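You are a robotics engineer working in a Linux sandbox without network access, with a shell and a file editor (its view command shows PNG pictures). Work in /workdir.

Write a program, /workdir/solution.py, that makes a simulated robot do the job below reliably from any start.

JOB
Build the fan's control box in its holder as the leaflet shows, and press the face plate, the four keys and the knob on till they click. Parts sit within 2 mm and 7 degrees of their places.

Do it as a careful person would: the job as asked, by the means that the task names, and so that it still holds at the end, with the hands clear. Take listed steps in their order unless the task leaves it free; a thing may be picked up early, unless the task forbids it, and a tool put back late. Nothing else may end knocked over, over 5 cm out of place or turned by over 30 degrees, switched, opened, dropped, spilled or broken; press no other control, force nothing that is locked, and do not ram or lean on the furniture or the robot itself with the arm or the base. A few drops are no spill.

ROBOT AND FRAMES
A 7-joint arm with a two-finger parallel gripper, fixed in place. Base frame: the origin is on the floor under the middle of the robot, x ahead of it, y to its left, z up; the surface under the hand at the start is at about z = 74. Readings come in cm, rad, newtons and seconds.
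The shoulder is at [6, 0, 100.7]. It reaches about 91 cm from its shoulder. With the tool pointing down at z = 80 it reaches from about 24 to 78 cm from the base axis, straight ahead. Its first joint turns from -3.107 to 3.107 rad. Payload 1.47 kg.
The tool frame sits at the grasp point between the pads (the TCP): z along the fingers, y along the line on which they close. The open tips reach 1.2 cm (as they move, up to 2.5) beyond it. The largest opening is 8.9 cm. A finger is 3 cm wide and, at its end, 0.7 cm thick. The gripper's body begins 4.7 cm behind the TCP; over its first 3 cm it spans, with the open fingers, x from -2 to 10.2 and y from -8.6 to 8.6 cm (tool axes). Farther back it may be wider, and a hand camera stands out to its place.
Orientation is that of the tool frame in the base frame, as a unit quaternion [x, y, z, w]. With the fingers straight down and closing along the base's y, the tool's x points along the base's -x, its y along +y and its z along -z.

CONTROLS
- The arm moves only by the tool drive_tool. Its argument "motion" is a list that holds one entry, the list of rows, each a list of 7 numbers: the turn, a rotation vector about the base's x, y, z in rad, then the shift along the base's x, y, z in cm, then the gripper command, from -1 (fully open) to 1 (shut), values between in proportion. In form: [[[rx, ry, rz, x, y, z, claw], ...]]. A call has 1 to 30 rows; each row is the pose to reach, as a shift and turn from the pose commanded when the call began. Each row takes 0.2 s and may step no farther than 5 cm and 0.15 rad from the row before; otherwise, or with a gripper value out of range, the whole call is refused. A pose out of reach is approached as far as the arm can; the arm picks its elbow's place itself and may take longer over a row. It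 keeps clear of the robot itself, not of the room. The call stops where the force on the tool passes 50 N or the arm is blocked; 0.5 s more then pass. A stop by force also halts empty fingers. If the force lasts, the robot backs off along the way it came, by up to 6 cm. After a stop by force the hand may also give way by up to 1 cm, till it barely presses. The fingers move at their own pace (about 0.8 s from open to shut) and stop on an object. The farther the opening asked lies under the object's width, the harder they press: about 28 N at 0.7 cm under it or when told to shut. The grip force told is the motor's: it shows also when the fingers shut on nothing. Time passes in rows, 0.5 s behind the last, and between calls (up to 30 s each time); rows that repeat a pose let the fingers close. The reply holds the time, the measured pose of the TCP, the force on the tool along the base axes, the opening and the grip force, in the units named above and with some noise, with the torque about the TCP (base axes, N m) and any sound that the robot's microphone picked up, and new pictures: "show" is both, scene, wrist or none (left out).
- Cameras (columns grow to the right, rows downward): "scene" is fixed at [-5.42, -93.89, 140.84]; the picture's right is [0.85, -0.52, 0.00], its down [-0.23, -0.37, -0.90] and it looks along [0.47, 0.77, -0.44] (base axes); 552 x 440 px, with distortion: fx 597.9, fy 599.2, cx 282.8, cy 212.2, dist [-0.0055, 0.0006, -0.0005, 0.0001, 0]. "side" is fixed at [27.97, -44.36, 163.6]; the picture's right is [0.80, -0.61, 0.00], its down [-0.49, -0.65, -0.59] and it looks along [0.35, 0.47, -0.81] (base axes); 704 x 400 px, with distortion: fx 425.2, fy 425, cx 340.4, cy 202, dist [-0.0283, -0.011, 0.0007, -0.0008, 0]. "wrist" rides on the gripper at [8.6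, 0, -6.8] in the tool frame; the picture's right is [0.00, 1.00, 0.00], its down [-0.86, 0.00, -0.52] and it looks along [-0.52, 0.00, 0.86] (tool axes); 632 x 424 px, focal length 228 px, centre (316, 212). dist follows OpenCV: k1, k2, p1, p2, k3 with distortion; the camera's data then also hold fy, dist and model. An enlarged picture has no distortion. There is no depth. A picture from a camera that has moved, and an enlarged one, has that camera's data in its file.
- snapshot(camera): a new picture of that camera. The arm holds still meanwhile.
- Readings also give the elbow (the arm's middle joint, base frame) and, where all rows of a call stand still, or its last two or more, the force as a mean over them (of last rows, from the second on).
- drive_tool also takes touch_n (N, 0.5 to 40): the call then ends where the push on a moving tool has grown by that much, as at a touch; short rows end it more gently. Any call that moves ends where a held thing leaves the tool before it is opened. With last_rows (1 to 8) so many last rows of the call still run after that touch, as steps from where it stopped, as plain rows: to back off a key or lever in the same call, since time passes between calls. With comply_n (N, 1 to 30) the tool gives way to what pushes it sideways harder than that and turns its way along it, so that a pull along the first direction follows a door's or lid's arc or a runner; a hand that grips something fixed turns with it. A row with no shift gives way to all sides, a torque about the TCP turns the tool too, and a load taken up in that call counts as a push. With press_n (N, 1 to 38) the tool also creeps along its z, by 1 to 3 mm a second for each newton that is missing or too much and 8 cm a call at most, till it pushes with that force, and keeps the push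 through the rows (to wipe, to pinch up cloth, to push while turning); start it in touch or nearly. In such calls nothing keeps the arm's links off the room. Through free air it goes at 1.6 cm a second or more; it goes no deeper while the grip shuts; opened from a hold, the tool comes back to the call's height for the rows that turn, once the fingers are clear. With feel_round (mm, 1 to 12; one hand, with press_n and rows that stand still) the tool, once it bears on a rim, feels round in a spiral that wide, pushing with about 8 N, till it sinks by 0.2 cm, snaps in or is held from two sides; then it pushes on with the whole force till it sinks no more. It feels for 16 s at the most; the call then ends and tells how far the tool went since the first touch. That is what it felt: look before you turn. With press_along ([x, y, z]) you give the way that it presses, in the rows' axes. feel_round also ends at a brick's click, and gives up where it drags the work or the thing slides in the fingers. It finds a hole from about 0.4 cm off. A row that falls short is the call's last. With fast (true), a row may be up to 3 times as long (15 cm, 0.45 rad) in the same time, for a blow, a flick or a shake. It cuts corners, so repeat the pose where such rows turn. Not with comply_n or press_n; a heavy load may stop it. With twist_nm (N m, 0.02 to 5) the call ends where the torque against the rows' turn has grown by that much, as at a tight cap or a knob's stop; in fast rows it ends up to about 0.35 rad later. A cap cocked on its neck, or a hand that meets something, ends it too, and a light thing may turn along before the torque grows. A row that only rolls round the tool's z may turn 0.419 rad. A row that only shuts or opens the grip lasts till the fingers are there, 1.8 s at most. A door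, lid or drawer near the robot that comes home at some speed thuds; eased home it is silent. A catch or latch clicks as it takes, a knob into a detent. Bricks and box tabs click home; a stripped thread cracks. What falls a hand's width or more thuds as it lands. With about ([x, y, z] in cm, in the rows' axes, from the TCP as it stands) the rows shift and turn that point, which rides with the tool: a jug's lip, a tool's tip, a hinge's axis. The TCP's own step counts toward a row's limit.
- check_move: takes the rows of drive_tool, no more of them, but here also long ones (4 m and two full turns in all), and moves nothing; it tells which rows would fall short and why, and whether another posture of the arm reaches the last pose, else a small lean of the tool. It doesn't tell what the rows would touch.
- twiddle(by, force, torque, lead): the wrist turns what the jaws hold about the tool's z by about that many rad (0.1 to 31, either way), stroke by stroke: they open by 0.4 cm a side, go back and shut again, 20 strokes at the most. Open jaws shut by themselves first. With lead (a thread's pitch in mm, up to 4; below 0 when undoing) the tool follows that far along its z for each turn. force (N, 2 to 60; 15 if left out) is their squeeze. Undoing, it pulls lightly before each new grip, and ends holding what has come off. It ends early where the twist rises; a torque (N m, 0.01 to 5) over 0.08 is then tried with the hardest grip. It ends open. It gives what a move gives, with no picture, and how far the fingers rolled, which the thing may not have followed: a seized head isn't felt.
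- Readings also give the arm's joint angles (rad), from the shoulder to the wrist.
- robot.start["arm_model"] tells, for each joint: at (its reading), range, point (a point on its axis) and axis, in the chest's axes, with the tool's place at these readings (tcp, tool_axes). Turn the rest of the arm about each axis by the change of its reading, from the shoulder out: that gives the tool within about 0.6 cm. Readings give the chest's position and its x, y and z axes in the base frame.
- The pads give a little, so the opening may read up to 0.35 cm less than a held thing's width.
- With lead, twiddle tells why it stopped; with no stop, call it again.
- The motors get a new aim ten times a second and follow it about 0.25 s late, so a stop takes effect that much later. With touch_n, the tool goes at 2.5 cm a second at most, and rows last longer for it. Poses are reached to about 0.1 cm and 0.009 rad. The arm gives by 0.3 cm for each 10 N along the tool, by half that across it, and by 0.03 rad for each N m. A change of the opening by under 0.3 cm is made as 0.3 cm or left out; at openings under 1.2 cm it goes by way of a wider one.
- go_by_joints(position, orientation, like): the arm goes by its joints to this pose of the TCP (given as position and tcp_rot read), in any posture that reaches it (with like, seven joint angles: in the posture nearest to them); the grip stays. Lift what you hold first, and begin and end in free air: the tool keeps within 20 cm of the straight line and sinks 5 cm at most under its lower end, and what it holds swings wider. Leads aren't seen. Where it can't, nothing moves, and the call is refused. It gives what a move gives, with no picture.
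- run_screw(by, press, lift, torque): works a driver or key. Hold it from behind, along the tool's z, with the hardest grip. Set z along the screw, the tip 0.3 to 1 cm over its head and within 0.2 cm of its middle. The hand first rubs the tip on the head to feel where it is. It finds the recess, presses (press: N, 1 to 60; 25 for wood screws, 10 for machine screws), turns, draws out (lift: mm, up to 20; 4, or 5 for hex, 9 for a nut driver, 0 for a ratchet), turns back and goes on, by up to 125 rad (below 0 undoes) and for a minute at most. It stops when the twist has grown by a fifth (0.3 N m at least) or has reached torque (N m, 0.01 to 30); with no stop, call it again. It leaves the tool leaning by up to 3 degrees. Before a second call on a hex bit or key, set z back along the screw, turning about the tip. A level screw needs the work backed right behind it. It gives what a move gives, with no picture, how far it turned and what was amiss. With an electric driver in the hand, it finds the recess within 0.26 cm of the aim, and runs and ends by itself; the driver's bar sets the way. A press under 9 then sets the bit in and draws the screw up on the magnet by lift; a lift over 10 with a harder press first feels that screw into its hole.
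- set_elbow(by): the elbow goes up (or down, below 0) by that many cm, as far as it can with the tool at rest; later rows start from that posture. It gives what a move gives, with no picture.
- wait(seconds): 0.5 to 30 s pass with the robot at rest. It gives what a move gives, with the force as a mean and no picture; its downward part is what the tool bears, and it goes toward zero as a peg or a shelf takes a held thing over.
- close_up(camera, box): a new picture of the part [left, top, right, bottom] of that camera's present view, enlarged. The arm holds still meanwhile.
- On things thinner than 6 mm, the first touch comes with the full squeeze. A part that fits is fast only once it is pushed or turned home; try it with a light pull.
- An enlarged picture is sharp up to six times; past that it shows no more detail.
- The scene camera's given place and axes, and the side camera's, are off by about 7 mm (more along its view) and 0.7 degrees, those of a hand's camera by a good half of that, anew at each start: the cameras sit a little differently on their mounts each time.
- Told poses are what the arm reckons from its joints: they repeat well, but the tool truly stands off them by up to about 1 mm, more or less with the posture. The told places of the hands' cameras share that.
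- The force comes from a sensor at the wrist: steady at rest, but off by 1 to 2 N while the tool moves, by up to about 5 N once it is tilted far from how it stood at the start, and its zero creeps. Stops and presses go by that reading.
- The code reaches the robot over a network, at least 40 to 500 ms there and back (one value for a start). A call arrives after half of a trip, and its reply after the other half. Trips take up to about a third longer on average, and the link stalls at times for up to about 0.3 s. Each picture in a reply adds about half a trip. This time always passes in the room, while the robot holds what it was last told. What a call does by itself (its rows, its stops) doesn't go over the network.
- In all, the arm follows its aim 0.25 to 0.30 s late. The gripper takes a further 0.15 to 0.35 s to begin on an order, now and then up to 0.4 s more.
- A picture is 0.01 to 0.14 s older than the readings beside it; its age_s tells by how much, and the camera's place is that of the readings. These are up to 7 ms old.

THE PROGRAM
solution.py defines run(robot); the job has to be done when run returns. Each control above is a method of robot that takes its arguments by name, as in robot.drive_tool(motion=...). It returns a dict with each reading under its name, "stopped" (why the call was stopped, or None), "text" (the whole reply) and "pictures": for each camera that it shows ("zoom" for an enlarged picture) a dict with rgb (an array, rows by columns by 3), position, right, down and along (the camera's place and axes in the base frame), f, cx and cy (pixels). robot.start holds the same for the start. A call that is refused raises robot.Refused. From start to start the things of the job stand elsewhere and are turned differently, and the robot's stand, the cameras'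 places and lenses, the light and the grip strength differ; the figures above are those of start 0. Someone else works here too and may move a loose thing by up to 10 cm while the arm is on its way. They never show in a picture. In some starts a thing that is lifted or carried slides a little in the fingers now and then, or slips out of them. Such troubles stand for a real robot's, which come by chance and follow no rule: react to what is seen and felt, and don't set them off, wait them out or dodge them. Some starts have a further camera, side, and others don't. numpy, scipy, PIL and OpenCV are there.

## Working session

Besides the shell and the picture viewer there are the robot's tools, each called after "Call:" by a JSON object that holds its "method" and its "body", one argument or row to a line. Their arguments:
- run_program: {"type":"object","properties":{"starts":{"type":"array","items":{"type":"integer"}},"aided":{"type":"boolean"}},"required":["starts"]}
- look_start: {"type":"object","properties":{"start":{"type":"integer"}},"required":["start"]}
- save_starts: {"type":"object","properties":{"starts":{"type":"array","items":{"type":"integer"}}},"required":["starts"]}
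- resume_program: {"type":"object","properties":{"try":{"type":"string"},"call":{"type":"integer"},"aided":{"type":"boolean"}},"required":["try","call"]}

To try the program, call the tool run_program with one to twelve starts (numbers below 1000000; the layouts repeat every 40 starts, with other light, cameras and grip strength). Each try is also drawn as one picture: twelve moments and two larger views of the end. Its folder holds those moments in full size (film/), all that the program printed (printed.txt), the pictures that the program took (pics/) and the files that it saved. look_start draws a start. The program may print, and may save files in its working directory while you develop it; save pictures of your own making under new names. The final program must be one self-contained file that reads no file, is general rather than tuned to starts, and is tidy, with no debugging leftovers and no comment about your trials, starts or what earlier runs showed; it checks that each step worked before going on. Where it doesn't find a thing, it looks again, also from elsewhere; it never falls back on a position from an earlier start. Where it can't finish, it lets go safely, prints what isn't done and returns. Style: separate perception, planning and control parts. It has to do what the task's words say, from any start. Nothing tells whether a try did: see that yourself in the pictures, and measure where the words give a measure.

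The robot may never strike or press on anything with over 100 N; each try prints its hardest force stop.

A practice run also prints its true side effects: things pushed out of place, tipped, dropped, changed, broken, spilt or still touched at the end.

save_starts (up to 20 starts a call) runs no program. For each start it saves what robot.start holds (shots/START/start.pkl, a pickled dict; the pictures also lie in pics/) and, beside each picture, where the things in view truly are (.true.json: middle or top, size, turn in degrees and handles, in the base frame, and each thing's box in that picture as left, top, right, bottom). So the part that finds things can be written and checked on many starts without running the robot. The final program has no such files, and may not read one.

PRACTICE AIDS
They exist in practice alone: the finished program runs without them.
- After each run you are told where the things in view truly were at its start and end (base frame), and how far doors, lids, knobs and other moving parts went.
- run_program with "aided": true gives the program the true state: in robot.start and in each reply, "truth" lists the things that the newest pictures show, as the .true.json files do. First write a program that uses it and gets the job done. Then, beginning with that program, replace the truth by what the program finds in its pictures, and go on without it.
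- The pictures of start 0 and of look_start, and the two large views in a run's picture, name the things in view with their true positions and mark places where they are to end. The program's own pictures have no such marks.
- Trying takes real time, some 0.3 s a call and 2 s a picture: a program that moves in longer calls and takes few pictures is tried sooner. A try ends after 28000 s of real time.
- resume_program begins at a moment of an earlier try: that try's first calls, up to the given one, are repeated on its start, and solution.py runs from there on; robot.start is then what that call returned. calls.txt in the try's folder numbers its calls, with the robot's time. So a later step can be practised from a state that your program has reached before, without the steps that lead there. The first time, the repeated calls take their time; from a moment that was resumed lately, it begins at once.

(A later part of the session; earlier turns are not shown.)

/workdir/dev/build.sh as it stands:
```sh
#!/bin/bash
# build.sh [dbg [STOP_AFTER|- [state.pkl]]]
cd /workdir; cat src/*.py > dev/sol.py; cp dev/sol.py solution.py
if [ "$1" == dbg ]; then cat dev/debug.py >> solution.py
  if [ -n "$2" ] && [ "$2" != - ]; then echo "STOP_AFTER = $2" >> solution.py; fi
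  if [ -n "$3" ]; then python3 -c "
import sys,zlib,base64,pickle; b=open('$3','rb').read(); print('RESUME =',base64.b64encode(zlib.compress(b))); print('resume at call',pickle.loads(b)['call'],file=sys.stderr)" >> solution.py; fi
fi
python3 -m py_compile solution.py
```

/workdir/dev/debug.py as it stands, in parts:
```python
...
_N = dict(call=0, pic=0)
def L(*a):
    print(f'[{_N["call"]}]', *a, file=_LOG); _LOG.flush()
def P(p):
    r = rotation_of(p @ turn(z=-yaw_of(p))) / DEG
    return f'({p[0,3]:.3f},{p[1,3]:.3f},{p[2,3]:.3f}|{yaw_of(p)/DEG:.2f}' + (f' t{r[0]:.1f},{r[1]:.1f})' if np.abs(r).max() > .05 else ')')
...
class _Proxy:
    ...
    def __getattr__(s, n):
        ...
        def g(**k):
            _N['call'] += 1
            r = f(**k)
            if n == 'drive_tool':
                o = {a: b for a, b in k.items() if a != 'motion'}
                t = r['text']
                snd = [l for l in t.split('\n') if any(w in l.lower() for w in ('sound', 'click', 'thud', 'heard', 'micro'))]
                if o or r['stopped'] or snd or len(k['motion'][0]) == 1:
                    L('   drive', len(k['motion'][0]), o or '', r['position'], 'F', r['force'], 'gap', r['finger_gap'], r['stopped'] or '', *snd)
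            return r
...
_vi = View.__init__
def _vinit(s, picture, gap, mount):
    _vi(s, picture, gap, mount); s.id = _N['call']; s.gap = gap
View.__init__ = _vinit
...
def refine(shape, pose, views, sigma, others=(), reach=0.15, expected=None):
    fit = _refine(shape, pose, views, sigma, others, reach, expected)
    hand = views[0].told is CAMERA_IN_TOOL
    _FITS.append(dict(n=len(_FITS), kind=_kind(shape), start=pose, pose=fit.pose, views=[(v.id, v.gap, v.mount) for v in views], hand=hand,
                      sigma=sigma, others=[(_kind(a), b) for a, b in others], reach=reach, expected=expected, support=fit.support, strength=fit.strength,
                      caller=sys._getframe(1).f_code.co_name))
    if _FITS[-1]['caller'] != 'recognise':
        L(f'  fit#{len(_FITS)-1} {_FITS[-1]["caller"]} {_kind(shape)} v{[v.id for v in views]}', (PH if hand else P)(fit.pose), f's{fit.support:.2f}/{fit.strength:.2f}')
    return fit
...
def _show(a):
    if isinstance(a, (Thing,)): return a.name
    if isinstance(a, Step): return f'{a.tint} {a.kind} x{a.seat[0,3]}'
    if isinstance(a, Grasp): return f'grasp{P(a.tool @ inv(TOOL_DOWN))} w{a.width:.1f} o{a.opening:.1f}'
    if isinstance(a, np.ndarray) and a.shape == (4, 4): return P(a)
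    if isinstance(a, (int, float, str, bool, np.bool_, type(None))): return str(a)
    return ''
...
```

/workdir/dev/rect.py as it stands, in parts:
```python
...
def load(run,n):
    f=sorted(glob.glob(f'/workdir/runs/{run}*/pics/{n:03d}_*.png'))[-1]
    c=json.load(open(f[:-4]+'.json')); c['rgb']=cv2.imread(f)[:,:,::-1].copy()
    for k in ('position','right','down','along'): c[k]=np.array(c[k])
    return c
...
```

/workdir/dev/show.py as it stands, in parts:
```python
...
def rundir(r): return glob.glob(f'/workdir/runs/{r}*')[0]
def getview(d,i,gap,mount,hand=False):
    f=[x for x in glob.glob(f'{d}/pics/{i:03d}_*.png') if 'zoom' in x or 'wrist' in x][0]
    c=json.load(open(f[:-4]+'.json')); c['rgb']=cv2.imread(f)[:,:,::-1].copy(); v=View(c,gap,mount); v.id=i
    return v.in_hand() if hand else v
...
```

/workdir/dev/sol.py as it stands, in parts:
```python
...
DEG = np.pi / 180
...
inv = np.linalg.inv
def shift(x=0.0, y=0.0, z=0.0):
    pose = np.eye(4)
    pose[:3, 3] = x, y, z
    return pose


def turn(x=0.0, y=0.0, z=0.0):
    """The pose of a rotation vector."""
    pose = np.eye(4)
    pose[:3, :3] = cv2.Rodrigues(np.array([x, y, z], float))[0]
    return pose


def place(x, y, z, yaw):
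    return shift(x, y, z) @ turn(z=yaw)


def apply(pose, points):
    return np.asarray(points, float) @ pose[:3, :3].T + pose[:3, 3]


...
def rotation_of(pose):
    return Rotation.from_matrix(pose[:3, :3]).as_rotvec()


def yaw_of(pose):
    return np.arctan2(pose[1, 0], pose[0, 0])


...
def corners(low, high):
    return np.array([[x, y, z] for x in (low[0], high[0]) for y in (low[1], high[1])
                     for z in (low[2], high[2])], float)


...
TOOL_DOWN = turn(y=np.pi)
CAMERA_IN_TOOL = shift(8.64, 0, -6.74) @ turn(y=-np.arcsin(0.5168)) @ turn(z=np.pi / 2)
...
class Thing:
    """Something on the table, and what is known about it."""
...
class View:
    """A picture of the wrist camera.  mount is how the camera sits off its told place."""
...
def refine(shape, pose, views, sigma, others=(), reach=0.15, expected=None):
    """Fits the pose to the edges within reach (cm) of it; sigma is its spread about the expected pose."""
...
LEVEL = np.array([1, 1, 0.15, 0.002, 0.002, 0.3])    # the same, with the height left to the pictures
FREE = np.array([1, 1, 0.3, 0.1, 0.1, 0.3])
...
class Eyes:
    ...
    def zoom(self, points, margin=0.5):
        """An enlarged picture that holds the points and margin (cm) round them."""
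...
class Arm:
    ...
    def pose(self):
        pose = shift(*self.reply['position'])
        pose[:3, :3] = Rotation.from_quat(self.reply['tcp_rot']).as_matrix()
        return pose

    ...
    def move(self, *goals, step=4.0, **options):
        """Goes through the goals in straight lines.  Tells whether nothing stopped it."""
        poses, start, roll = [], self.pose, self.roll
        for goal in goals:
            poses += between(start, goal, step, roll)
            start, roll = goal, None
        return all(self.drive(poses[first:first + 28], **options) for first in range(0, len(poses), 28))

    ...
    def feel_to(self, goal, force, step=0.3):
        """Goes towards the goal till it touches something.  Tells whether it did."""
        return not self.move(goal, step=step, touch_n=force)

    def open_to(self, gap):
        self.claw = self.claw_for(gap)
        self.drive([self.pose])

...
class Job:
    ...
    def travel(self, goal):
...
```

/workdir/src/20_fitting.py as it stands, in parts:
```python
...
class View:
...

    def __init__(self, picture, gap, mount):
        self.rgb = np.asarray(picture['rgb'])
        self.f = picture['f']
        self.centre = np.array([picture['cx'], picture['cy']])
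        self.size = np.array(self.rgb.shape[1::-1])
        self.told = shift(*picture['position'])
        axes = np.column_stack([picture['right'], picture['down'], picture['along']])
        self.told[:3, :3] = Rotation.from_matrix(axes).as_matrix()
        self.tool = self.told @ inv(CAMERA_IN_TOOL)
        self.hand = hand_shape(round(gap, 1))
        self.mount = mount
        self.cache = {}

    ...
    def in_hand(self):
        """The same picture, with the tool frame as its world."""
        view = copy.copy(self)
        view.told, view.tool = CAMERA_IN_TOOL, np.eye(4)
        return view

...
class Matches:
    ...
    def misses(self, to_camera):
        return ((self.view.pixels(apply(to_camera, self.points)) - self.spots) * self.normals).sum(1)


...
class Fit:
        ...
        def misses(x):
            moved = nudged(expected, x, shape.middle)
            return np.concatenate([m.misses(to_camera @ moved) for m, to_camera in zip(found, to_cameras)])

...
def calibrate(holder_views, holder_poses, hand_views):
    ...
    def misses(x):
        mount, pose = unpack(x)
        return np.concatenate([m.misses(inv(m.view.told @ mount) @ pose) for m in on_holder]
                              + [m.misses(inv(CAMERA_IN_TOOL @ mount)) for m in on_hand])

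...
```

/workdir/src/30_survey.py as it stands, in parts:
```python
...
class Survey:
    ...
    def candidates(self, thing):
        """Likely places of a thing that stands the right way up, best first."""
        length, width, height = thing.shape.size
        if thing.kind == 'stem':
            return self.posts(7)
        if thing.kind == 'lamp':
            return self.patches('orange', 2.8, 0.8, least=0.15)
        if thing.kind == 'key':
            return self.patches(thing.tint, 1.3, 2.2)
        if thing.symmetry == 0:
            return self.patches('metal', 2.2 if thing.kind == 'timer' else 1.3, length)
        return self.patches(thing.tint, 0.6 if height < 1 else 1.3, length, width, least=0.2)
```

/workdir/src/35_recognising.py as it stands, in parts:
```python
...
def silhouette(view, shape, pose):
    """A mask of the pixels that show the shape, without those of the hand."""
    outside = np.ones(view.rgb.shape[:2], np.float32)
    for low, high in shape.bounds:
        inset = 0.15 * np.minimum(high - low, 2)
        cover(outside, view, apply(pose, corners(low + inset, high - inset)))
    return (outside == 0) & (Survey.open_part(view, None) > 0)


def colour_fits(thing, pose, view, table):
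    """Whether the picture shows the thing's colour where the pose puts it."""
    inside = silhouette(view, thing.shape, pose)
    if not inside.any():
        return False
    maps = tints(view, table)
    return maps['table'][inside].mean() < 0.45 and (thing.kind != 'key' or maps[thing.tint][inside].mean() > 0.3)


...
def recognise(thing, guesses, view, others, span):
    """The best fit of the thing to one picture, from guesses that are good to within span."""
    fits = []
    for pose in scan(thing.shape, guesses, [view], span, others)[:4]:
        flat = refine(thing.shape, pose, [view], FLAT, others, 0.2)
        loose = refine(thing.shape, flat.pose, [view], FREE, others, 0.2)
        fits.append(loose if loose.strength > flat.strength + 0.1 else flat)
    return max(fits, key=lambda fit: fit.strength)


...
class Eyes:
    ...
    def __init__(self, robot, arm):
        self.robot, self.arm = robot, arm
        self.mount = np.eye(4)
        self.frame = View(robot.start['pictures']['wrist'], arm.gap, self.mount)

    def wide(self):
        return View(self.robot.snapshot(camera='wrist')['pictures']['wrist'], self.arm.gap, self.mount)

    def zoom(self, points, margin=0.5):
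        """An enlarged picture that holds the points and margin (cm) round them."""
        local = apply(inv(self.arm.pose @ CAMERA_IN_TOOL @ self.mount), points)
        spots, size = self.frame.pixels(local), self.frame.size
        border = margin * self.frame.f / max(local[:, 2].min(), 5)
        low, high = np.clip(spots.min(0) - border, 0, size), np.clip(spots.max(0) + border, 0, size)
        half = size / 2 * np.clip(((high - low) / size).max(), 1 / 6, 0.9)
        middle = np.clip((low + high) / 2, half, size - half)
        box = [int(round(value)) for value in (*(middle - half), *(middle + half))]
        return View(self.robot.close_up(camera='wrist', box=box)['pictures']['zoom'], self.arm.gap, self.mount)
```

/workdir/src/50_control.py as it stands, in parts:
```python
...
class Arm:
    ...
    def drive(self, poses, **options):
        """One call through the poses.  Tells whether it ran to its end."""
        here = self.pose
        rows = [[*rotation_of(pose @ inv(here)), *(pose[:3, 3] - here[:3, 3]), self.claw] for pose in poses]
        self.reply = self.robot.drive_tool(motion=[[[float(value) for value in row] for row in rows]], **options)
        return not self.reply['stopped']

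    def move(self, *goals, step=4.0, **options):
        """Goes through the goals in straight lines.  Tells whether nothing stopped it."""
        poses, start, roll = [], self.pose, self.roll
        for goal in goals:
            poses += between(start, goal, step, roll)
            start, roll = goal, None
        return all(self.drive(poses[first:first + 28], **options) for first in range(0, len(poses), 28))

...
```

View /workdir/v/m.png

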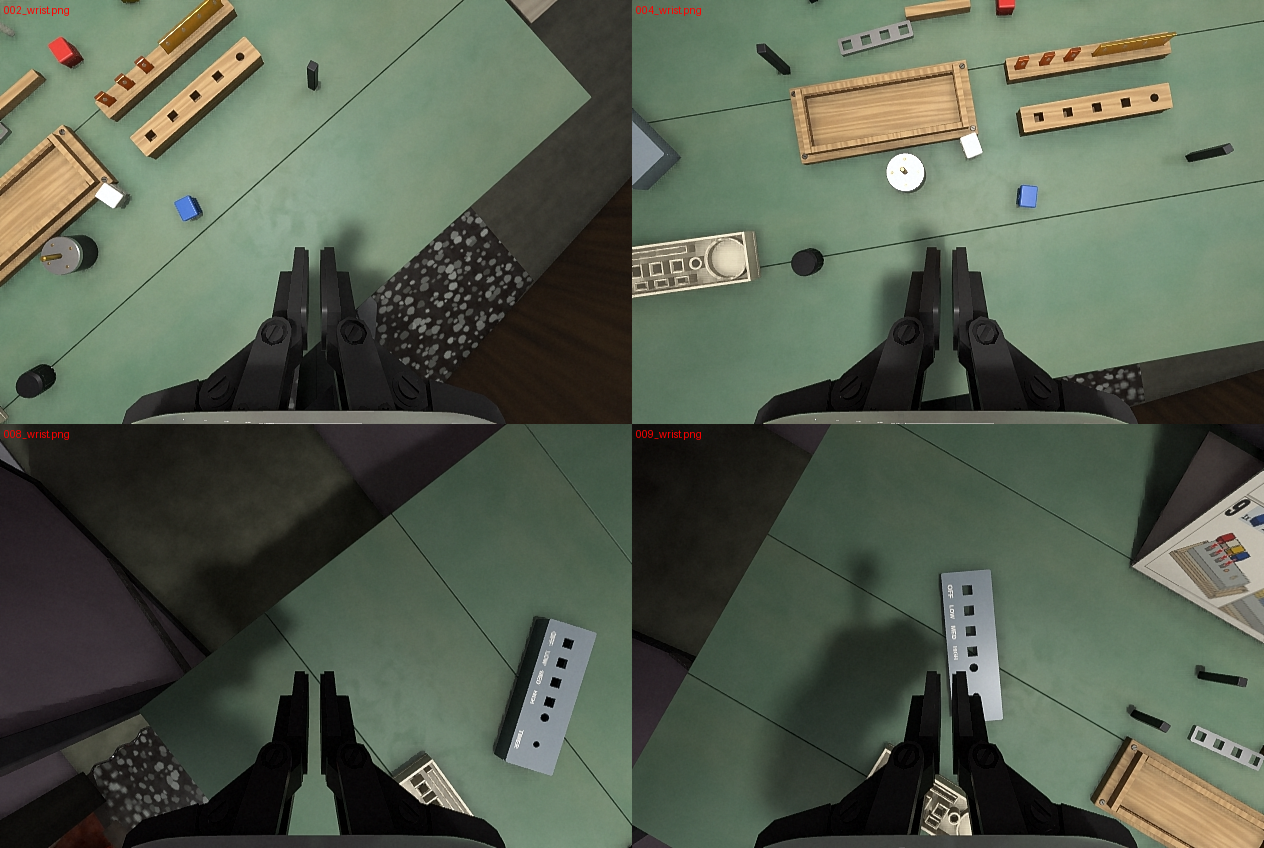

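```bash
cd /workdir; ls runs/011_start0/pics | grep png | tr '\n' ' '; cat runs/011_start0/pics/$(ls runs/011_start0/pics | grep json | tail -1)
```

```text
000_scene.png 000_side.png 000_wrist.png 005_wrist.png 008_wrist.png 010_wrist.png 013_wrist.png 015_wrist.png 018_wrist.png 020_wrist.png 023_wrist.png 025_wrist.png 028_zoom.png 030_zoom.png 033_zoom.png 035_zoom.png 038_zoom.png 040_zoom.png 042_zoom.png 045_zoom.png 047_zoom.png 050_zoom.png 052_zoom.png 055_zoom.png 057_zoom.png 060_zoom.png 062_zoom.png 065_zoom.png 067_zoom.png 070_zoom.png 072_zoom.png 075_zoom.png 077_zoom.png 080_zoom.png 082_zoom.png 084_zoom.png 087_zoom.png 089_zoom.png 093_zoom.png 096_zoom.png 101_zoom.png 106_zoom.png 117_zoom.png 120_zoom.png {"position": [75.05, -35.33, 87.6], "right": [-0.8311, -0.5561, 0.0012], "down": [-0.4748, 0.7109, 0.5188], "along": [-0.2894, 0.4306, -0.8549], "f": 1206.0, "cx": 321.3, "cy": 84.8, "age_s": 0.135}
```

```bash
cd /workdir; python3 - <<'E'
p='dev/show.py'; s=open(p).read()
s=s.replace("""    f=[x for x in glob.glob(f'{d}/pics/{i:03d}_*.png') if 'zoom' in x or 'wrist' in x][0]
""","""    calls=[int(l.split()[0]) for l in open(d+'/calls.txt') if 'snapshot' in l or 'close_up' in l]
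    fs=sorted((x for x in glob.glob(f'{d}/pics/*.png') if 'zoom' in x or 'wrist' in x),key=lambda x:int(x.split('/')[-1].split('_')[0]))
    f=dict(zip(calls[::-1],fs[::-1]))[i]
""")
open(p,'w').write(s)
E
python3 dev/show.py 011 153 153:1r 43 89 49
```

```text
(no output)
```

View /workdir/v/m.png

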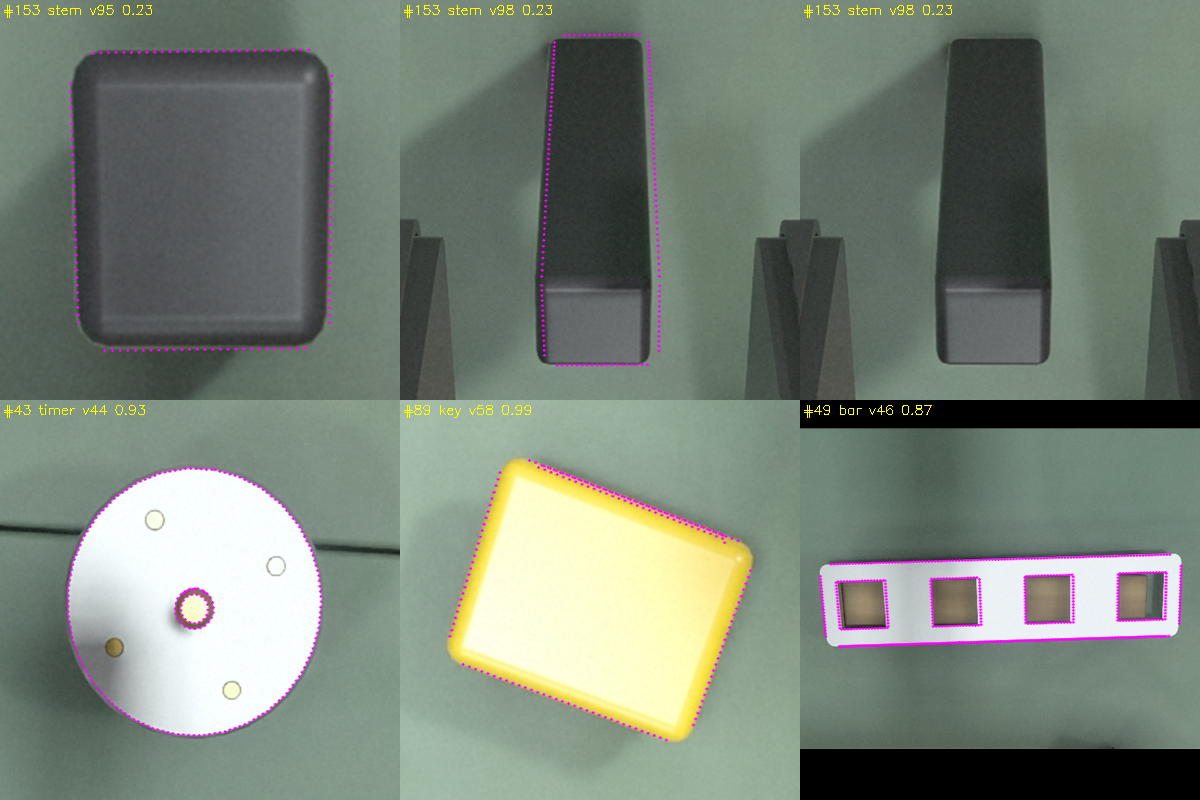

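```bash
cd /workdir; cat dev/sol.py > solution.py; cat >> solution.py <<'E'

def run(robot):
    np.set_printoptions(suppress=True, linewidth=200, precision=3)
    job = Job(robot); arm, eyes = job.arm, job.eyes
    eyes.mount = shift(0.079,-0.116,-0.114) @ turn(-0.006,-0.0035,0.0005)
    arm.open_to(2.4)
    case = Thing('case','cream', place(51.91,29.65,73.94,-86.23*DEG))
    def look(tag):
        v = eyes.zoom(apply(case.pose, corners((-4,-3,0),(4,3,1.6))), .5)
        f = refine(case.shape, case.pose, [v], LEVEL*[1,1,5,1,1,1], reach=.2)
        print(tag, 'tool', v.tool[:3,3], 'case', f.pose[:3,3], round(yaw_of(f.pose)/DEG,2), round(f.support,2))
    P0 = shift(51.9,29.6,81) @ turn(z=np.pi) @ TOOL_DOWN
    job.travel(shift(-8.6,0,2)@P0); look('a'); look('a'); robot.wait(seconds=1); look('a')
    for d in [(0,0,0),(0,2,0),(0,0,0),(0,-2,0),(0,0,0),(0,0,2),(0,0,0),(-3,0,0),(0,0,0),(-8.6,0,2)]:
        arm.move(shift(*d)@P0); look(str(d))
    look('again')
    arm.move(P0); p0 = arm.pose[:3,3]
    for ax in range(3):
        out=[]; tot=np.zeros(3)
        for k in [1]*8+[-1]*8:
            d=np.zeros(3); d[ax]=.03*k; tot+=d
            r=robot.drive_tool(motion=[[[0,0,0,*map(float,d),arm.claw]]]); out.append(np.array(r['position'])-p0-tot)
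        print('axis',ax); print(np.round(np.array(out).T*100).astype(int))
    arm.reply=r; arm.move(shift(-8,-10,0)@P0); arm.feel_to(shift(-8,-10,-5)@P0,6,.3); print(arm.reply['text'])
E
```

```text
(no output)
```

Call:
{"method": "run_program", "body": {
  "starts": [0]
}}

```text
start 0: the program ran to its end; ended at 70 s after 78 calls; force stops 0; side effects: none; picture: runs/012_start0/film.png
truly, at the start (base frame, cm): cream switch case middle [51.8, 29.6, 74.8], turned -86.0 degrees; black key stem middle [78.7, -6.0, 76.0], turned -19.0 degrees; black key stem middle [68.9, -12.3, 76.0], turned -54.0 degrees; black key stem middle [65.6, -24.5, 76.0], turned 41.0 degrees; black key stem middle [70.2, -28.1, 76.0], turned 124.0 degrees; orange pilot lamp middle [51.6, 4.9, 75.7], turned 81.0 degrees; steel latch bar middle [72.5, -0.7, 75.1], turned -89.0 degrees; copper speed contact middle [63.5, -9.0, 75.5], turned -90.0 degrees; copper speed contact middle [63.5, -12.0, 75.5], turned -90.0 degrees; copper speed contact middle [63.5, -15.0, 75.5], turned -90.0 degrees; brass contact rail middle [63.5, -22.3, 75.5], turned -90.0 degrees; clockwork timer middle [43.8, 1.9, 76.1], turned 119.0 degrees; grey face plate middle [69.2, 36.8, 74.8], turned -83.0 degrees; red push key middle [63.6, -32.7, 74.7], turned -129.0 degrees; white push key middle [62.6, 22.6, 74.7], turned -154.0 degrees; yellow push key middle [52.8, -30.1, 74.7], turned -52.0 degrees
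truly, at the end (base frame, cm): cream switch case middle [51.8, 29.6, 74.8], turned -86.0 degrees; black key stem middle [78.7, -6.0, 76.0], turned -19.0 degrees; black key stem middle [68.9, -12.3, 76.0], turned -54.0 degrees; black key stem middle [65.6, -24.5, 76.0], turned 41.0 degrees; black key stem middle [70.2, -28.1, 76.0], turned 124.0 degrees; orange pilot lamp middle [51.6, 4.9, 75.7], turned 81.0 degrees; steel latch bar middle [72.5, -0.7, 75.1], turned -89.0 degrees; copper speed contact middle [63.5, -9.0, 75.5], turned -90.0 degrees; copper speed contact middle [63.5, -12.0, 75.5], turned -90.0 degrees; copper speed contact middle [63.5, -15.0, 75.5], turned -90.0 degrees; brass contact rail middle [63.5, -22.3, 75.5], turned -90.0 degrees; clockwork timer middle [43.8, 1.9, 76.1], turned 119.0 degrees; grey face plate middle [69.2, 36.8, 74.8], turned -83.0 degrees; red push key middle [63.6, -32.7, 74.7], turned -129.0 degrees; white push key middle [62.6, 22.6, 74.7], turned -154.0 degrees; yellow push key middle [52.8, -30.1, 74.7], turned -52.0 degrees
a tool [43.352 29.617 83.038] case [51.906 29.612 73.967] -86.15 0.92
a tool [43.341 29.603 83.039] case [51.898 29.612 73.96 ] -86.17 0.92
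a tool [43.342 29.611 83.038] case [51.898 29.616 73.954] -86.17 0.92
(0, 0, 0) tool [51.962 29.579 81.024] case [51.926 29.674 73.986] -86.22 0.86
(0, 2, 0) tool [51.943 31.622 81.03 ] case [51.853 29.733 73.985] -86.09 0.84
(0, 0, 0) tool [51.893 29.708 81.004] case [51.938 29.649 73.988] -86.24 0.86
(0, -2, 0) tool [51.972 27.539 81.099] case [51.896 29.626 73.944] -86.2 0.88
(0, 0, 0) tool [51.91  29.653 80.979] case [51.915 29.604 73.971] -86.23 0.87
(0, 0, 2) tool [51.94  29.577 83.012] case [51.928 29.66  73.993] -86.21 0.82
(0, 0, 0) tool [51.996 29.611 81.095] case [51.94  29.578 73.956] -86.23 0.86
(-3, 0, 0) tool [48.916 29.623 81.004] case [51.837 29.693 73.938] -86.11 0.77
(0, 0, 0) tool [51.94  29.649 80.952] case [51.939 29.553 73.972] -86.29 0.86
(-8.6, 0, 2) tool [43.359 29.55  83.088] case [51.898 29.59  73.903] -86.2 0.92
again tool [43.386 29.552 83.091] case [51.902 29.609 73.929] -86.19 0.92
axis 0
[[-4 -7  6  2 -1 -4  1 -2  1  4 -2  2  5 -8 -3 -1]
 [-3 -3  3  2  2  2 -1 -2 -1 -2  2  2  2 -2  0  0]
 [-1 -1  2  0  0  0 -1 -2 -2 -2 -2 -2 -2 -5 -2 -3]]
axis 1
[[-1 -1  6 -7 -5 -6  2  1  2  2 -6 -6 -6 -6 -1 -1]
 [-3 -7 -1  2 -1 -4  0 -5 -1  2 -1  3  6  9 -6 -2]
 [-3 -3  0  0  1  1 -1 -2 -1 -1 -3 -1 -1 -1 -2 -1]]
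axis 2
[[-1 -1 -1 -1 -1 -2 -2 -2 -2 -2 -2 -2 -1 -2 -1 -1]
 [-2 -2 -2 -2 -2 -1 -1 -1 -1 -1 -1  1  0  0 -1 -2]
 [-5  2 -2 -5 -8  2 -2 -5 -2  1  4 -4  0  3 -4 -1]]
time: 70.1
position: [43.9, 19.58, 76.5]
tcp_rot: [1.0, -0.002, 0.0, 0.0]
force: [-0.5, 0.1, 0.7]
torque: [-0.02, -0.06, -0.01]
finger_gap: 2.43
grip_force: 0.1
joint angles: [1.012, 0.284, -0.51, 2.402, 0.288, 0.508, 0.271]
elbow: [14.89, 9.3, 127.51]
joints allow a turn about the tool's z of: [3.316, -3.665]
chest position: [-0.01, -0.0, 100.72]
chest axes: [[1.0, 0.0, 0.0], [0.0, 1.0, 0.0], [0.0, 0.0, 1.0]]
stopped in row 17: the force on the tool changed by as much as was asked; the commanded pose now lies on the row's line, as far along as the tool got
```

```bash
cd /workdir; cat dev/sol.py > solution.py; cat >> solution.py <<'E'

def run(robot):
    np.set_printoptions(suppress=True, linewidth=200, precision=3)
    job = Job(robot); arm, eyes = job.arm, job.eyes
    eyes.mount = shift(0.079,-0.116,-0.114) @ turn(-0.006,-0.0035,0.0005)
    arm.open_to(2.4)
    case = Thing('case','cream', place(51.91,29.65,73.94,-86.23*DEG))
    P0 = shift(51.9,29.6,79.5) @ turn(z=np.pi) @ TOOL_DOWN
    job.travel(P0); tot=np.zeros(3); rows=[]
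    for d in [(0,0,0)]+[(0,.03,0)]*9+[(0,-.03,0)]*6+[(.03,0,0)]*8+[(0,0,.3)]*5+[(0,0,-.3)]*5+[(0,1,0),(0,-1,0),(1,0,0),(-1,0,0),(0,-1,0),(0,1,0),(-1,0,0),(1,0,0)]:
        tot+=d; r=arm.reply=robot.drive_tool(motion=[[[0,0,0,*map(float,d),arm.claw]]])
        v = eyes.zoom(apply(case.pose, corners((-6,-3,0),(6,3,1.6))), .5)
        f = refine(case.shape, case.pose, [v], FREE, reach=.2)
        true = case.pose @ inv(f.pose) @ v.tool
        tip=lambda T: (apply(T,(0,0,4))-apply(P0,(0,0,4))-tot)*100
        rows.append([*np.array(d)*100,*tip(v.tool),*rotation_of(v.tool@inv(P0))*1e4,*tip(true),*rotation_of(true@inv(P0))*1e4,*(np.array(r['joint angles'])*1000)])
    rows=np.array(rows); rows[:,15:]-=rows[0,15:]
    for r in np.round(rows).astype(int): print(' | '.join(' '.join(f'{x:3d}' for x in r[a:b]) for a,b in ((0,3),(3,6),(6,9),(9,12),(12,15),(15,22))))
E
```

```text
(no output)
```

Call:
{"method": "run_program", "body": {
  "starts": [0]
}}

```text
start 0: the program ran to its end; ended at 56 s after 87 calls; force stops 0; side effects: none; picture: runs/013_start0/film.png
truly, at the start (base frame, cm): cream switch case middle [51.8, 29.6, 74.8], turned -86.0 degrees; black key stem middle [78.7, -6.0, 76.0], turned -19.0 degrees; black key stem middle [68.9, -12.3, 76.0], turned -54.0 degrees; black key stem middle [65.6, -24.5, 76.0], turned 41.0 degrees; black key stem middle [70.2, -28.1, 76.0], turned 124.0 degrees; orange pilot lamp middle [51.6, 4.9, 75.7], turned 81.0 degrees; steel latch bar middle [72.5, -0.7, 75.1], turned -89.0 degrees; copper speed contact middle [63.5, -9.0, 75.5], turned -90.0 degrees; copper speed contact middle [63.5, -12.0, 75.5], turned -90.0 degrees; copper speed contact middle [63.5, -15.0, 75.5], turned -90.0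 degrees; brass contact rail middle [63.5, -22.3, 75.5], turned -90.0 degrees; clockwork timer middle [43.8, 1.9, 76.1], turned 119.0 degrees; grey face plate middle [69.2, 36.8, 74.8], turned -83.0 degrees; red push key middle [63.6, -32.7, 74.7], turned -129.0 degrees; white push key middle [62.6, 22.6, 74.7], turned -154.0 degrees; yellow push key middle [52.8, -30.1, 74.7], turned -52.0 degrees
truly, at the end (base frame, cm): cream switch case middle [51.8, 29.6, 74.8], turned -86.0 degrees; black key stem middle [78.7, -6.0, 76.0], turned -19.0 degrees; black key stem middle [68.9, -12.3, 76.0], turned -54.0 degrees; black key stem middle [65.6, -24.5, 76.0], turned 41.0 degrees; black key stem middle [70.2, -28.1, 76.0], turned 124.0 degrees; orange pilot lamp middle [51.6, 4.9, 75.7], turned 81.0 degrees; steel latch bar middle [72.5, -0.7, 75.1], turned -89.0 degrees; copper speed contact middle [63.5, -9.0, 75.5], turned -90.0 degrees; copper speed contact middle [63.5, -12.0, 75.5], turned -90.0 degrees; copper speed contact middle [63.5, -15.0, 75.5], turned -90.0 degrees; brass contact rail middle [63.5, -22.3, 75.5], turned -90.0 degrees; clockwork timer middle [43.8, 1.9, 76.1], turned 119.0 degrees; grey face plate middle [69.2, 36.8, 74.8], turned -83.0 degrees; red push key middle [63.6, -32.7, 74.7], turned -129.0 degrees; white push key middle [62.6, 22.6, 74.7], turned -154.0 degrees; yellow push key middle [52.8, -30.1, 74.7], turned -52.0 degrees
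 |  35 -79 -73 |   2   2   2  -2  -2   0   2
  3   0   0 |   6   0   4 |   2 -58 -38 |   7   0   2 |  35 -82 -72 |  -1   3   4  -4   0   2   0
  3   0   0 |   3  -1   4 |   3 -58 -39 |   4   0   2 |  36 -81 -74 |  -1   3   4  -4   0   2   0
  3   0   0 |   5  12   6 |   3 -58 -38 |   7   7   4 |  39 -89 -75 |  -1   5   4  -7   0   2   2
  3   0   0 |   2  10   5 |   1 -57 -39 |   3   8   2 |  38 -80 -76 |  -1   5   4  -7   0   4   2
  3   0   0 |  10   1   5 |   2 -59 -37 |   9   4   2 |  37 -82 -74 |  -5   7   6  -9   0   4   0
  3   0   0 |   6   1   5 |   2 -58 -38 |   6   3   2 |  38 -82 -76 |  -5   7   4  -9   0   4   0
  3   0   0 |   3   1   5 |   2 -58 -38 |   3   4   2 |  34 -80 -73 |  -5   7   4  -9   0   4   0
  0   0  30 |   0   3   7 |   3 -60 -44 |   2   4   5 |  44 -82 -76 |  -1   0   2 -11  -5   9   4
  0   0  30 |   1   2   6 |   3 -62 -37 |   2   4   5 |  39 -83 -71 |   0  -5  -1 -11 -10  16   7
  0   0  30 |   1   4   6 |   2 -59 -37 |   3   3   4 |  31 -88 -63 |   2 -11  -5 -11 -16  21  11
  0   0  30 |   2   1   4 |   4 -59 -41 |   3   3   2 |  32 -82 -65 |   4 -18  -8 -12 -21  27  13
  0   0  30 |   0   3   5 |   1 -60 -41 |   3   4   2 |  28 -84 -60 |   7 -23 -12 -14 -26  32  16
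  0   0 -30 |   5   2   6 |   0 -55 -39 |   4   3   2 |  25 -82 -60 |   2 -16  -7 -14 -23  27  14
  0   0 -30 |   5   4   4 |   1 -57 -42 |   4   3   2 |  29 -78 -63 |   0 -11  -3 -12 -17  21  11
  0   0 -30 |   3  -1   4 |   2 -57 -44 |   5   2   1 |  31 -81 -70 |  -3  -5   2 -11 -14  14   9
  0   0 -30 |   4   2   5 |   1 -63 -43 |   5   2   0 |  37 -77 -79 |  -7   0   6 -11  -9   9   6
  0   0 -30 |   4   2   4 |   2 -57 -45 |   5   1   1 |  30 -77 -75 | -10   5  11 -11  -5   4   4
  0 100   0 |   4   6   9 |   2 -58 -32 |   3  -2   7 |  44 -86 -87 |  -7  17  18 -35  -5  13  21
  0 -100   0 |  10  -5   2 |   6 -67 -45 |  13  -1  13 |  40 -211 -41 |   6  12  -7 -11  12   7  -8
100   0   0 |   2   6   3 |  -1 -52 -38 |   0   9   1 |  36 -75 -66 | -21  35   0 -51  16  25 -14
-100   0   0 |   6  -1   2 |   2 -63 -47 |   8  -3   0 |  31 -94 -84 |   2  10  -5  -9   9   6  -5
  0 -100   0 |   1   5   5 |   9 -59 -42 |   3   7   4 |  40 -83 -67 |  -3  -5  -8  14   5  -5 -21
  0 100   0 |   3   2   4 |  -5 -60 -37 |   4   4   2 |  30 -89 -75 |   0   9   0 -11   4   6  -1
-100   0   0 |   5   0   1 |   3 -59 -47 |   4  -1  -3 |  24 -77 -66 |  23 -14  -5  28  -3 -12   9
100   0   0 |   2   2   2 |  -5 -58 -34 |   2   8   0 |  36 -76 -62 |  -3   9   4 -11   2   6  -1
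```

```bash
cd /workdir/dev; head -18 ../runs/013_start0/printed.txt | cut -c1-64; python3 - <<'E'
from sol import *
import pickle
np.set_printoptions(suppress=True,precision=4,linewidth=200)
for s in range(0,20,2):
    d=pickle.load(open(f'../shots/{s}/start.pkl','rb')); p=d['pictures']['wrist']
    T=shift(*d['position']); T[:3,:3]=Rotation.from_quat(d['tcp_rot']).as_matrix()
    v=View(p,8.9,np.eye(4)); C=inv(T)@v.told
    print(s,C[:3,3],C[:3,2],rotation_of(C@inv(CAMERA_IN_TOOL)),p['f'],p['cx'],p['cy'],[k for k in p if k not in 'rgb position right down along f cx cy'.split()])
E
```

```text
  0   0   0 |   8   0   6 |   3 -59 -41 |   8   1   3 |  35 -79 
  0   3   0 |   8  -3   6 |   2 -58 -41 |   7  -3   2 |  38 -73 
  0   3   0 |   2   8   3 |   3 -57 -41 |   4  10   2 |  35 -78 
  0   3   0 |   2   3   3 |   4 -57 -43 |   4   5   3 |  37 -76 
  0   3   0 |   2   1   3 |   3 -57 -42 |   4   2   2 |  37 -75 
  0   3   0 |   2  -2   3 |   3 -57 -42 |   4  -1   3 |  37 -77 
  0   3   0 |   8   2   4 |  -1 -60 -42 |  10   5   3 |  38 -80 
  0   3   0 |   7   0   4 |   0 -60 -42 |   9   2   2 |  38 -75 
  0   3   0 |   7  -4   4 |  -1 -60 -42 |   9  -1   3 |  36 -77 
  0   3   0 |   1  -1   6 |   1 -61 -42 |   0   1   2 |  39 -75 
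  0  -3   0 |   2   2   6 |   2 -61 -42 |   1   4   2 |  41 -79 
  0  -3   0 |   2   5   6 |   2 -61 -42 |   1   7   2 |  41 -75 
  0  -3   0 |  10   5   4 |   3 -60 -39 |  10   5   3 |  40 -83 
  0  -3   0 |   9   8   4 |   3 -59 -40 |  10   7   3 |  36 -84 
  0  -3   0 |   4   0   5 |   4 -58 -41 |   4   2   2 |  37 -77 
  0  -3   0 |   4   4   5 |   3 -58 -40 |   4   5   2 |  34 -82 
  3   0   0 |   1   4   5 |   4 -58 -41 |   1   5   2 |  35 -79 
  3   0   0 |   6   0   4 |   2 -58 -38 |   7   0   2 |  35 -82 
0 [ 8.62  0.   -6.76] [-0.5164  0.0003  0.8563] [-0.0003  0.0004 -0.0002] 227.6 316.0 212.0 ['age_s']
2 [ 8.4273 -0.0169 -6.3669] [-0.515   0.0002  0.8572] [ 0.0005  0.0021 -0.0014] 227.6 316.0 212.0 ['age_s']
4 [ 8.7   0.01 -6.76] [-0.5175 -0.0008  0.8557] [ 0.0008 -0.0008  0.0003] 227.6 316.0 212.0 ['age_s']
6 [ 8.6365 -0.0037 -6.7773] [-0.5164 -0.0001  0.8564] [ 0.0009  0.0005 -0.0012] 227.6 316.0 212.0 ['age_s']
8 [ 8.68 -0.01 -6.72] [-0.5176 -0.0003  0.8556] [-0.0004 -0.0009  0.0013] 227.6 316.0 212.0 ['age_s']
10 [ 8.61   -0.0272 -6.76  ] [-0.5169  0.0003  0.856 ] [ 0.001  -0.0001 -0.0022] 227.6 316.0 212.0 ['age_s']
12 [ 8.6935  0.0235 -6.7626] [-0.5168 -0.002   0.8561] [0.0016 0.0001 0.0014] 227.6 316.0 212.0 ['age_s']
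14 [ 8.66   -0.0273 -6.76  ] [-0.5172  0.0005  0.8558] [-0.0004 -0.0005 -0.0003] 227.6 316.0 212.0 ['age_s']
16 [ 8.63 -0.02 -6.75] [-0.5175 -0.0011  0.8557] [ 0.0012 -0.0008  0.0001] 227.6 316.0 212.0 ['age_s']
18 [ 8.7035  0.04   -6.7526] [-0.5197  0.0002  0.8543] [ 0.0001 -0.0034 -0.0006] 227.6 316.0 212.0 ['age_s']
```

```bash
cd /workdir
python3 - <<'E'
def sub(p,*pairs):
    p='/workdir/'+p; s=open(p).read()
    for a,b in zip(pairs[::2],pairs[1::2]):
        assert a in s,(p,a); s=s.replace(a,b)
    open(p,'w').write(s)
open('/workdir/dev/ed.py','w').write('''def sub(p,*pairs):
    import glob
    p=glob.glob('/workdir/'+p+'*')[0]; s=open(p).read()
    for a,b in zip(pairs[::2],pairs[1::2]):
        assert a in s,(p,a); s=s.replace(a,b)
    open(p,'w').write(s)
def cut(p,a,b,new):
    import glob
    p=glob.glob('/workdir/'+p+'*')[0]; s=open(p).read(); i=s.index(a); j=s.index(b,i) if b else len(s)
    open(p,'w').write(s[:i]+new+s[j:])
''')
sub('src/20_fitting.py',
"def __init__(self, picture, gap, mount):","def __init__(self, picture, tool, gap, mount):",
"        self.tool = self.told @ inv(CAMERA_IN_TOOL)\n","        self.tool = tool\n",
"view.told, view.tool = CAMERA_IN_TOOL, np.eye(4)","view.told, view.tool = inv(self.tool) @ self.told, np.eye(4)",
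"m.misses(inv(CAMERA_IN_TOOL @ mount)) for m in on_hand","m.misses(inv(m.view.told @ mount)) for m in on_hand")
sub('src/35_recognising.py',
"""        self.frame = View(robot.start['pictures']['wrist'], arm.gap, self.mount)

    def wide(self):
        return View(self.robot.snapshot(camera='wrist')['pictures']['wrist'], self.arm.gap, self.mount)
""","""        self.frame = self.view(robot.start, 'wrist').in_hand()

    def view(self, reply, name):
        self.arm.reply = reply
        return View(reply['pictures'][name], self.arm.pose, self.arm.gap, self.mount)

    def wide(self):
        return self.view(self.robot.snapshot(camera='wrist'), 'wrist')
""",
"inv(self.arm.pose @ CAMERA_IN_TOOL @ self.mount)","inv(self.arm.pose @ self.frame.told @ self.mount)",
"return View(self.robot.close_up(camera='wrist', box=box)['pictures']['zoom'], self.arm.gap, self.mount)","return self.view(self.robot.close_up(camera='wrist', box=box), 'zoom')",
"inset = 0.15 * np.minimum(high - low, 2)","inset = 0.05",
"""    return maps['table'][inside].mean() < 0.45 and (thing.kind != 'key' or maps[thing.tint][inside].mean() > 0.3)
""","""    if thing.kind == 'key':
        # Glare washes out a key's top, but its rim keeps the colour.
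        shares = {tint: maps[tint][inside].mean() for tint in ('red', 'yellow', 'blue')}
        shares['white'] = min(0.08, 0.5 * maps['white'][inside].mean())
        return max(shares, key=shares.get) == thing.tint and shares[thing.tint] > 0.05
    return maps['table'][inside].mean() < 0.45
""",
"fits.append(loose if loose.strength > flat.strength + 0.1 else flat)","fits.append(loose if flat.support < 0.65 and loose.strength > flat.strength + 0.15 else flat)")
sub('src/50_control.py',
"""        return all(self.drive(""","""        poses += [goals[-1]] * 2     # the arm settles meanwhile
        return all(self.drive(""")
sub('dev/debug.py',
"""def _vinit(s, picture, gap, mount):
    _vi(s, picture, gap, mount); s.id = _N['call']; s.gap = gap""","""def _vinit(s, picture, tool, gap, mount):
    _vi(s, picture, tool, gap, mount); s.id = _N['call']; s.gap = gap; s.tool0 = tool
    if _N['call'] < 12: L('cam', (inv(tool) @ s.told)[:3, 3].round(3))""",
"hand = views[0].told is CAMERA_IN_TOOL","hand = views[0].tool is not views[0].tool0",
"(v.id, v.gap, v.mount)","(v.id, v.tool0, v.gap, v.mount)",
"if o or r['stopped'] or snd or len(k['motion'][0]) == 1:","if o or r['stopped'] or snd or len(k['motion'][0]) <= 3:",
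"r['position'], 'F'","r['position'], r['tcp_rot'] if len(k['motion'][0]) == 3 else '', 'F'",
"r['stopped'] or '', *snd","(r['stopped'] or '')[:60], *snd",
"    if isinstance(a, np.ndarray) and a.shape == (4, 4): return P(a)","    if isinstance(a, np.ndarray) and a.shape == (4, 4): return P(a if a[2, 2] > 0 else a @ inv(TOOL_DOWN))")
sub('dev/show.py',"def getview(d,i,gap,mount","def getview(d,i,tool,gap,mount","View(c,gap,mount)","View(c,tool,gap,mount)")
E
dev/build.sh dbg
```

```text
(no output)
```

Call:
{"method": "run_program", "body": {
  "starts": [0]
}}

```text
start 0: the program ran to its end; ended at 11 s after 4 calls; force stops 0; side effects: none; picture: runs/014_start0/film.png
truly, at the start (base frame, cm): cream switch case middle [51.8, 29.6, 74.8], turned -86.0 degrees; black key stem middle [78.7, -6.0, 76.0], turned -19.0 degrees; black key stem middle [68.9, -12.3, 76.0], turned -54.0 degrees; black key stem middle [65.6, -24.5, 76.0], turned 41.0 degrees; black key stem middle [70.2, -28.1, 76.0], turned 124.0 degrees; orange pilot lamp middle [51.6, 4.9, 75.7], turned 81.0 degrees; steel latch bar middle [72.5, -0.7, 75.1], turned -89.0 degrees; copper speed contact middle [63.5, -9.0, 75.5], turned -90.0 degrees; copper speed contact middle [63.5, -12.0, 75.5], turned -90.0 degrees; copper speed contact middle [63.5, -15.0, 75.5], turned -90.0 degrees; brass contact rail middle [63.5, -22.3, 75.5], turned -90.0 degrees; clockwork timer middle [43.8, 1.9, 76.1], turned 119.0 degrees; grey face plate middle [69.2, 36.8, 74.8], turned -83.0 degrees; red push key middle [63.6, -32.7, 74.7], turned -129.0 degrees; white push key middle [62.6, 22.6, 74.7], turned -154.0 degrees; yellow push key middle [52.8, -30.1, 74.7], turned -52.0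 degrees
truly, at the end (base frame, cm): cream switch case middle [51.8, 29.6, 74.8], turned -86.0 degrees; black key stem middle [78.7, -6.0, 76.0], turned -19.0 degrees; black key stem middle [68.9, -12.3, 76.0], turned -54.0 degrees; black key stem middle [65.6, -24.5, 76.0], turned 41.0 degrees; black key stem middle [70.2, -28.1, 76.0], turned 124.0 degrees; orange pilot lamp middle [51.6, 4.9, 75.7], turned 81.0 degrees; steel latch bar middle [72.5, -0.7, 75.1], turned -89.0 degrees; copper speed contact middle [63.5, -9.0, 75.5], turned -90.0 degrees; copper speed contact middle [63.5, -12.0, 75.5], turned -90.0 degrees; copper speed contact middle [63.5, -15.0, 75.5], turned -90.0 degrees; brass contact rail middle [63.5, -22.3, 75.5], turned -90.0 degrees; clockwork timer middle [43.8, 1.9, 76.1], turned 119.0 degrees; grey face plate middle [69.2, 36.8, 74.8], turned -83.0 degrees; red push key middle [63.6, -32.7, 74.7], turned -129.0 degrees; white push key middle [62.6, 22.6, 74.7], turned -154.0 degrees; yellow push key middle [52.8, -30.1, 74.7], turned -52.0 degrees
lution.py", line 1238, in overview
    views.append(self.eyes.wide())
                 ~~~~~~~~~~~~~~^^
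  File "solution.py", line 905, in wide
    return self.view(self.robot.snapshot(camera='wrist'), 'wrist')
           ~~~~~~~~~^^^^^^^^^^^^^^^^^^^^^^^^^^^^^^^^^^^^^^^^^^^^^^
  File "solution.py", line 902, in view
    return View(reply['pictures'][name], self.arm.pose, self.arm.gap, self.mount)
                                         ^^^^^^^^^^^^^
  File "solution.py", line 1149, in pose
    pose = shift(*self.reply['position'])
                  ~~~~~~~~~~^^^^^^^^^^^^
KeyError: 'position'
```

```bash
cd /workdir/dev; python3 - <<'E'
from ed import *
sub('src/35',"        self.arm.reply = reply\n","")
E
./build.sh dbg
```

```text
(no output)
```

Call:
{"method": "run_program", "body": {
  "starts": [0]
}}

```text
start 0: the program ran to its end; ended at 248 s after 130 calls; force stops 0; side effects: none; picture: runs/015_start0/film.png
truly, at the start (base frame, cm): cream switch case middle [51.8, 29.6, 74.8], turned -86.0 degrees; black key stem middle [78.7, -6.0, 76.0], turned -19.0 degrees; black key stem middle [68.9, -12.3, 76.0], turned -54.0 degrees; black key stem middle [65.6, -24.5, 76.0], turned 41.0 degrees; black key stem middle [70.2, -28.1, 76.0], turned 124.0 degrees; orange pilot lamp middle [51.6, 4.9, 75.7], turned 81.0 degrees; steel latch bar middle [72.5, -0.7, 75.1], turned -89.0 degrees; copper speed contact middle [63.5, -9.0, 75.5], turned -90.0 degrees; copper speed contact middle [63.5, -12.0, 75.5], turned -90.0 degrees; copper speed contact middle [63.5, -15.0, 75.5], turned -90.0 degrees; brass contact rail middle [63.5, -22.3, 75.5], turned -90.0 degrees; clockwork timer middle [43.8, 1.9, 76.1], turned 119.0 degrees; grey face plate middle [69.2, 36.8, 74.8], turned -83.0 degrees; red push key middle [63.6, -32.7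, 74.7], turned -129.0 degrees; white push key middle [62.6, 22.6, 74.7], turned -154.0 degrees; yellow push key middle [52.8, -30.1, 74.7], turned -52.0 degrees
truly, at the end (base frame, cm): cream switch case middle [61.1, 8.0, 75.8], turned -90.0 degrees; black key stem middle [78.7, -6.0, 76.0], turned -19.0 degrees; black key stem middle [61.0, 8.3, 77.1], turned 175.0 degrees; black key stem middle [65.6, -24.5, 76.0], turned 41.0 degrees; black key stem middle [59.3, 5.1, 76.7], turned -90.0 degrees; orange pilot lamp middle [51.6, 4.9, 75.7], turned 81.0 degrees; steel latch bar middle [72.5, -0.7, 75.1], turned -89.0 degrees; copper speed contact middle [63.5, -9.0, 75.5], turned -90.0 degrees; copper speed contact middle [63.5, -12.0, 75.5], turned -90.0 degrees; copper speed contact middle [63.5, -15.0, 75.5], turned -90.0 degrees; brass contact rail middle [63.5, -22.3, 75.5], turned -90.0 degrees; clockwork timer middle [43.8, 1.9, 76.1], turned 119.0 degrees; grey face plate middle [69.2, 36.8, 74.8], turned -83.0 degrees; red push key middle [63.6, -32.7, 74.7], turned -129.0 degrees; white push key middle [62.6, 22.6, 74.7], turned -154.0 degrees; yellow push key middle [52.8, -30.1, 74.7], turned -52.0 degrees
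Traceback (most recent call last):
  File "solution.py", line 1546, in run
    _run(_Proxy(robot))
    ~~~~^^^^^^^^^^^^^^^
  File "solution.py", line 1452, in run
    job.build_in(step)
    ~~~~~~~~~~~~^^^^^^
  File "solution.py", line 1517, in g
    r = f(s, *a, **k)
  File "solution.py", line 1445, in build_in
    raise Stuck(f'no way to grasp the {step.kind}')
<run_path>.Stuck: no way to grasp the stem
```

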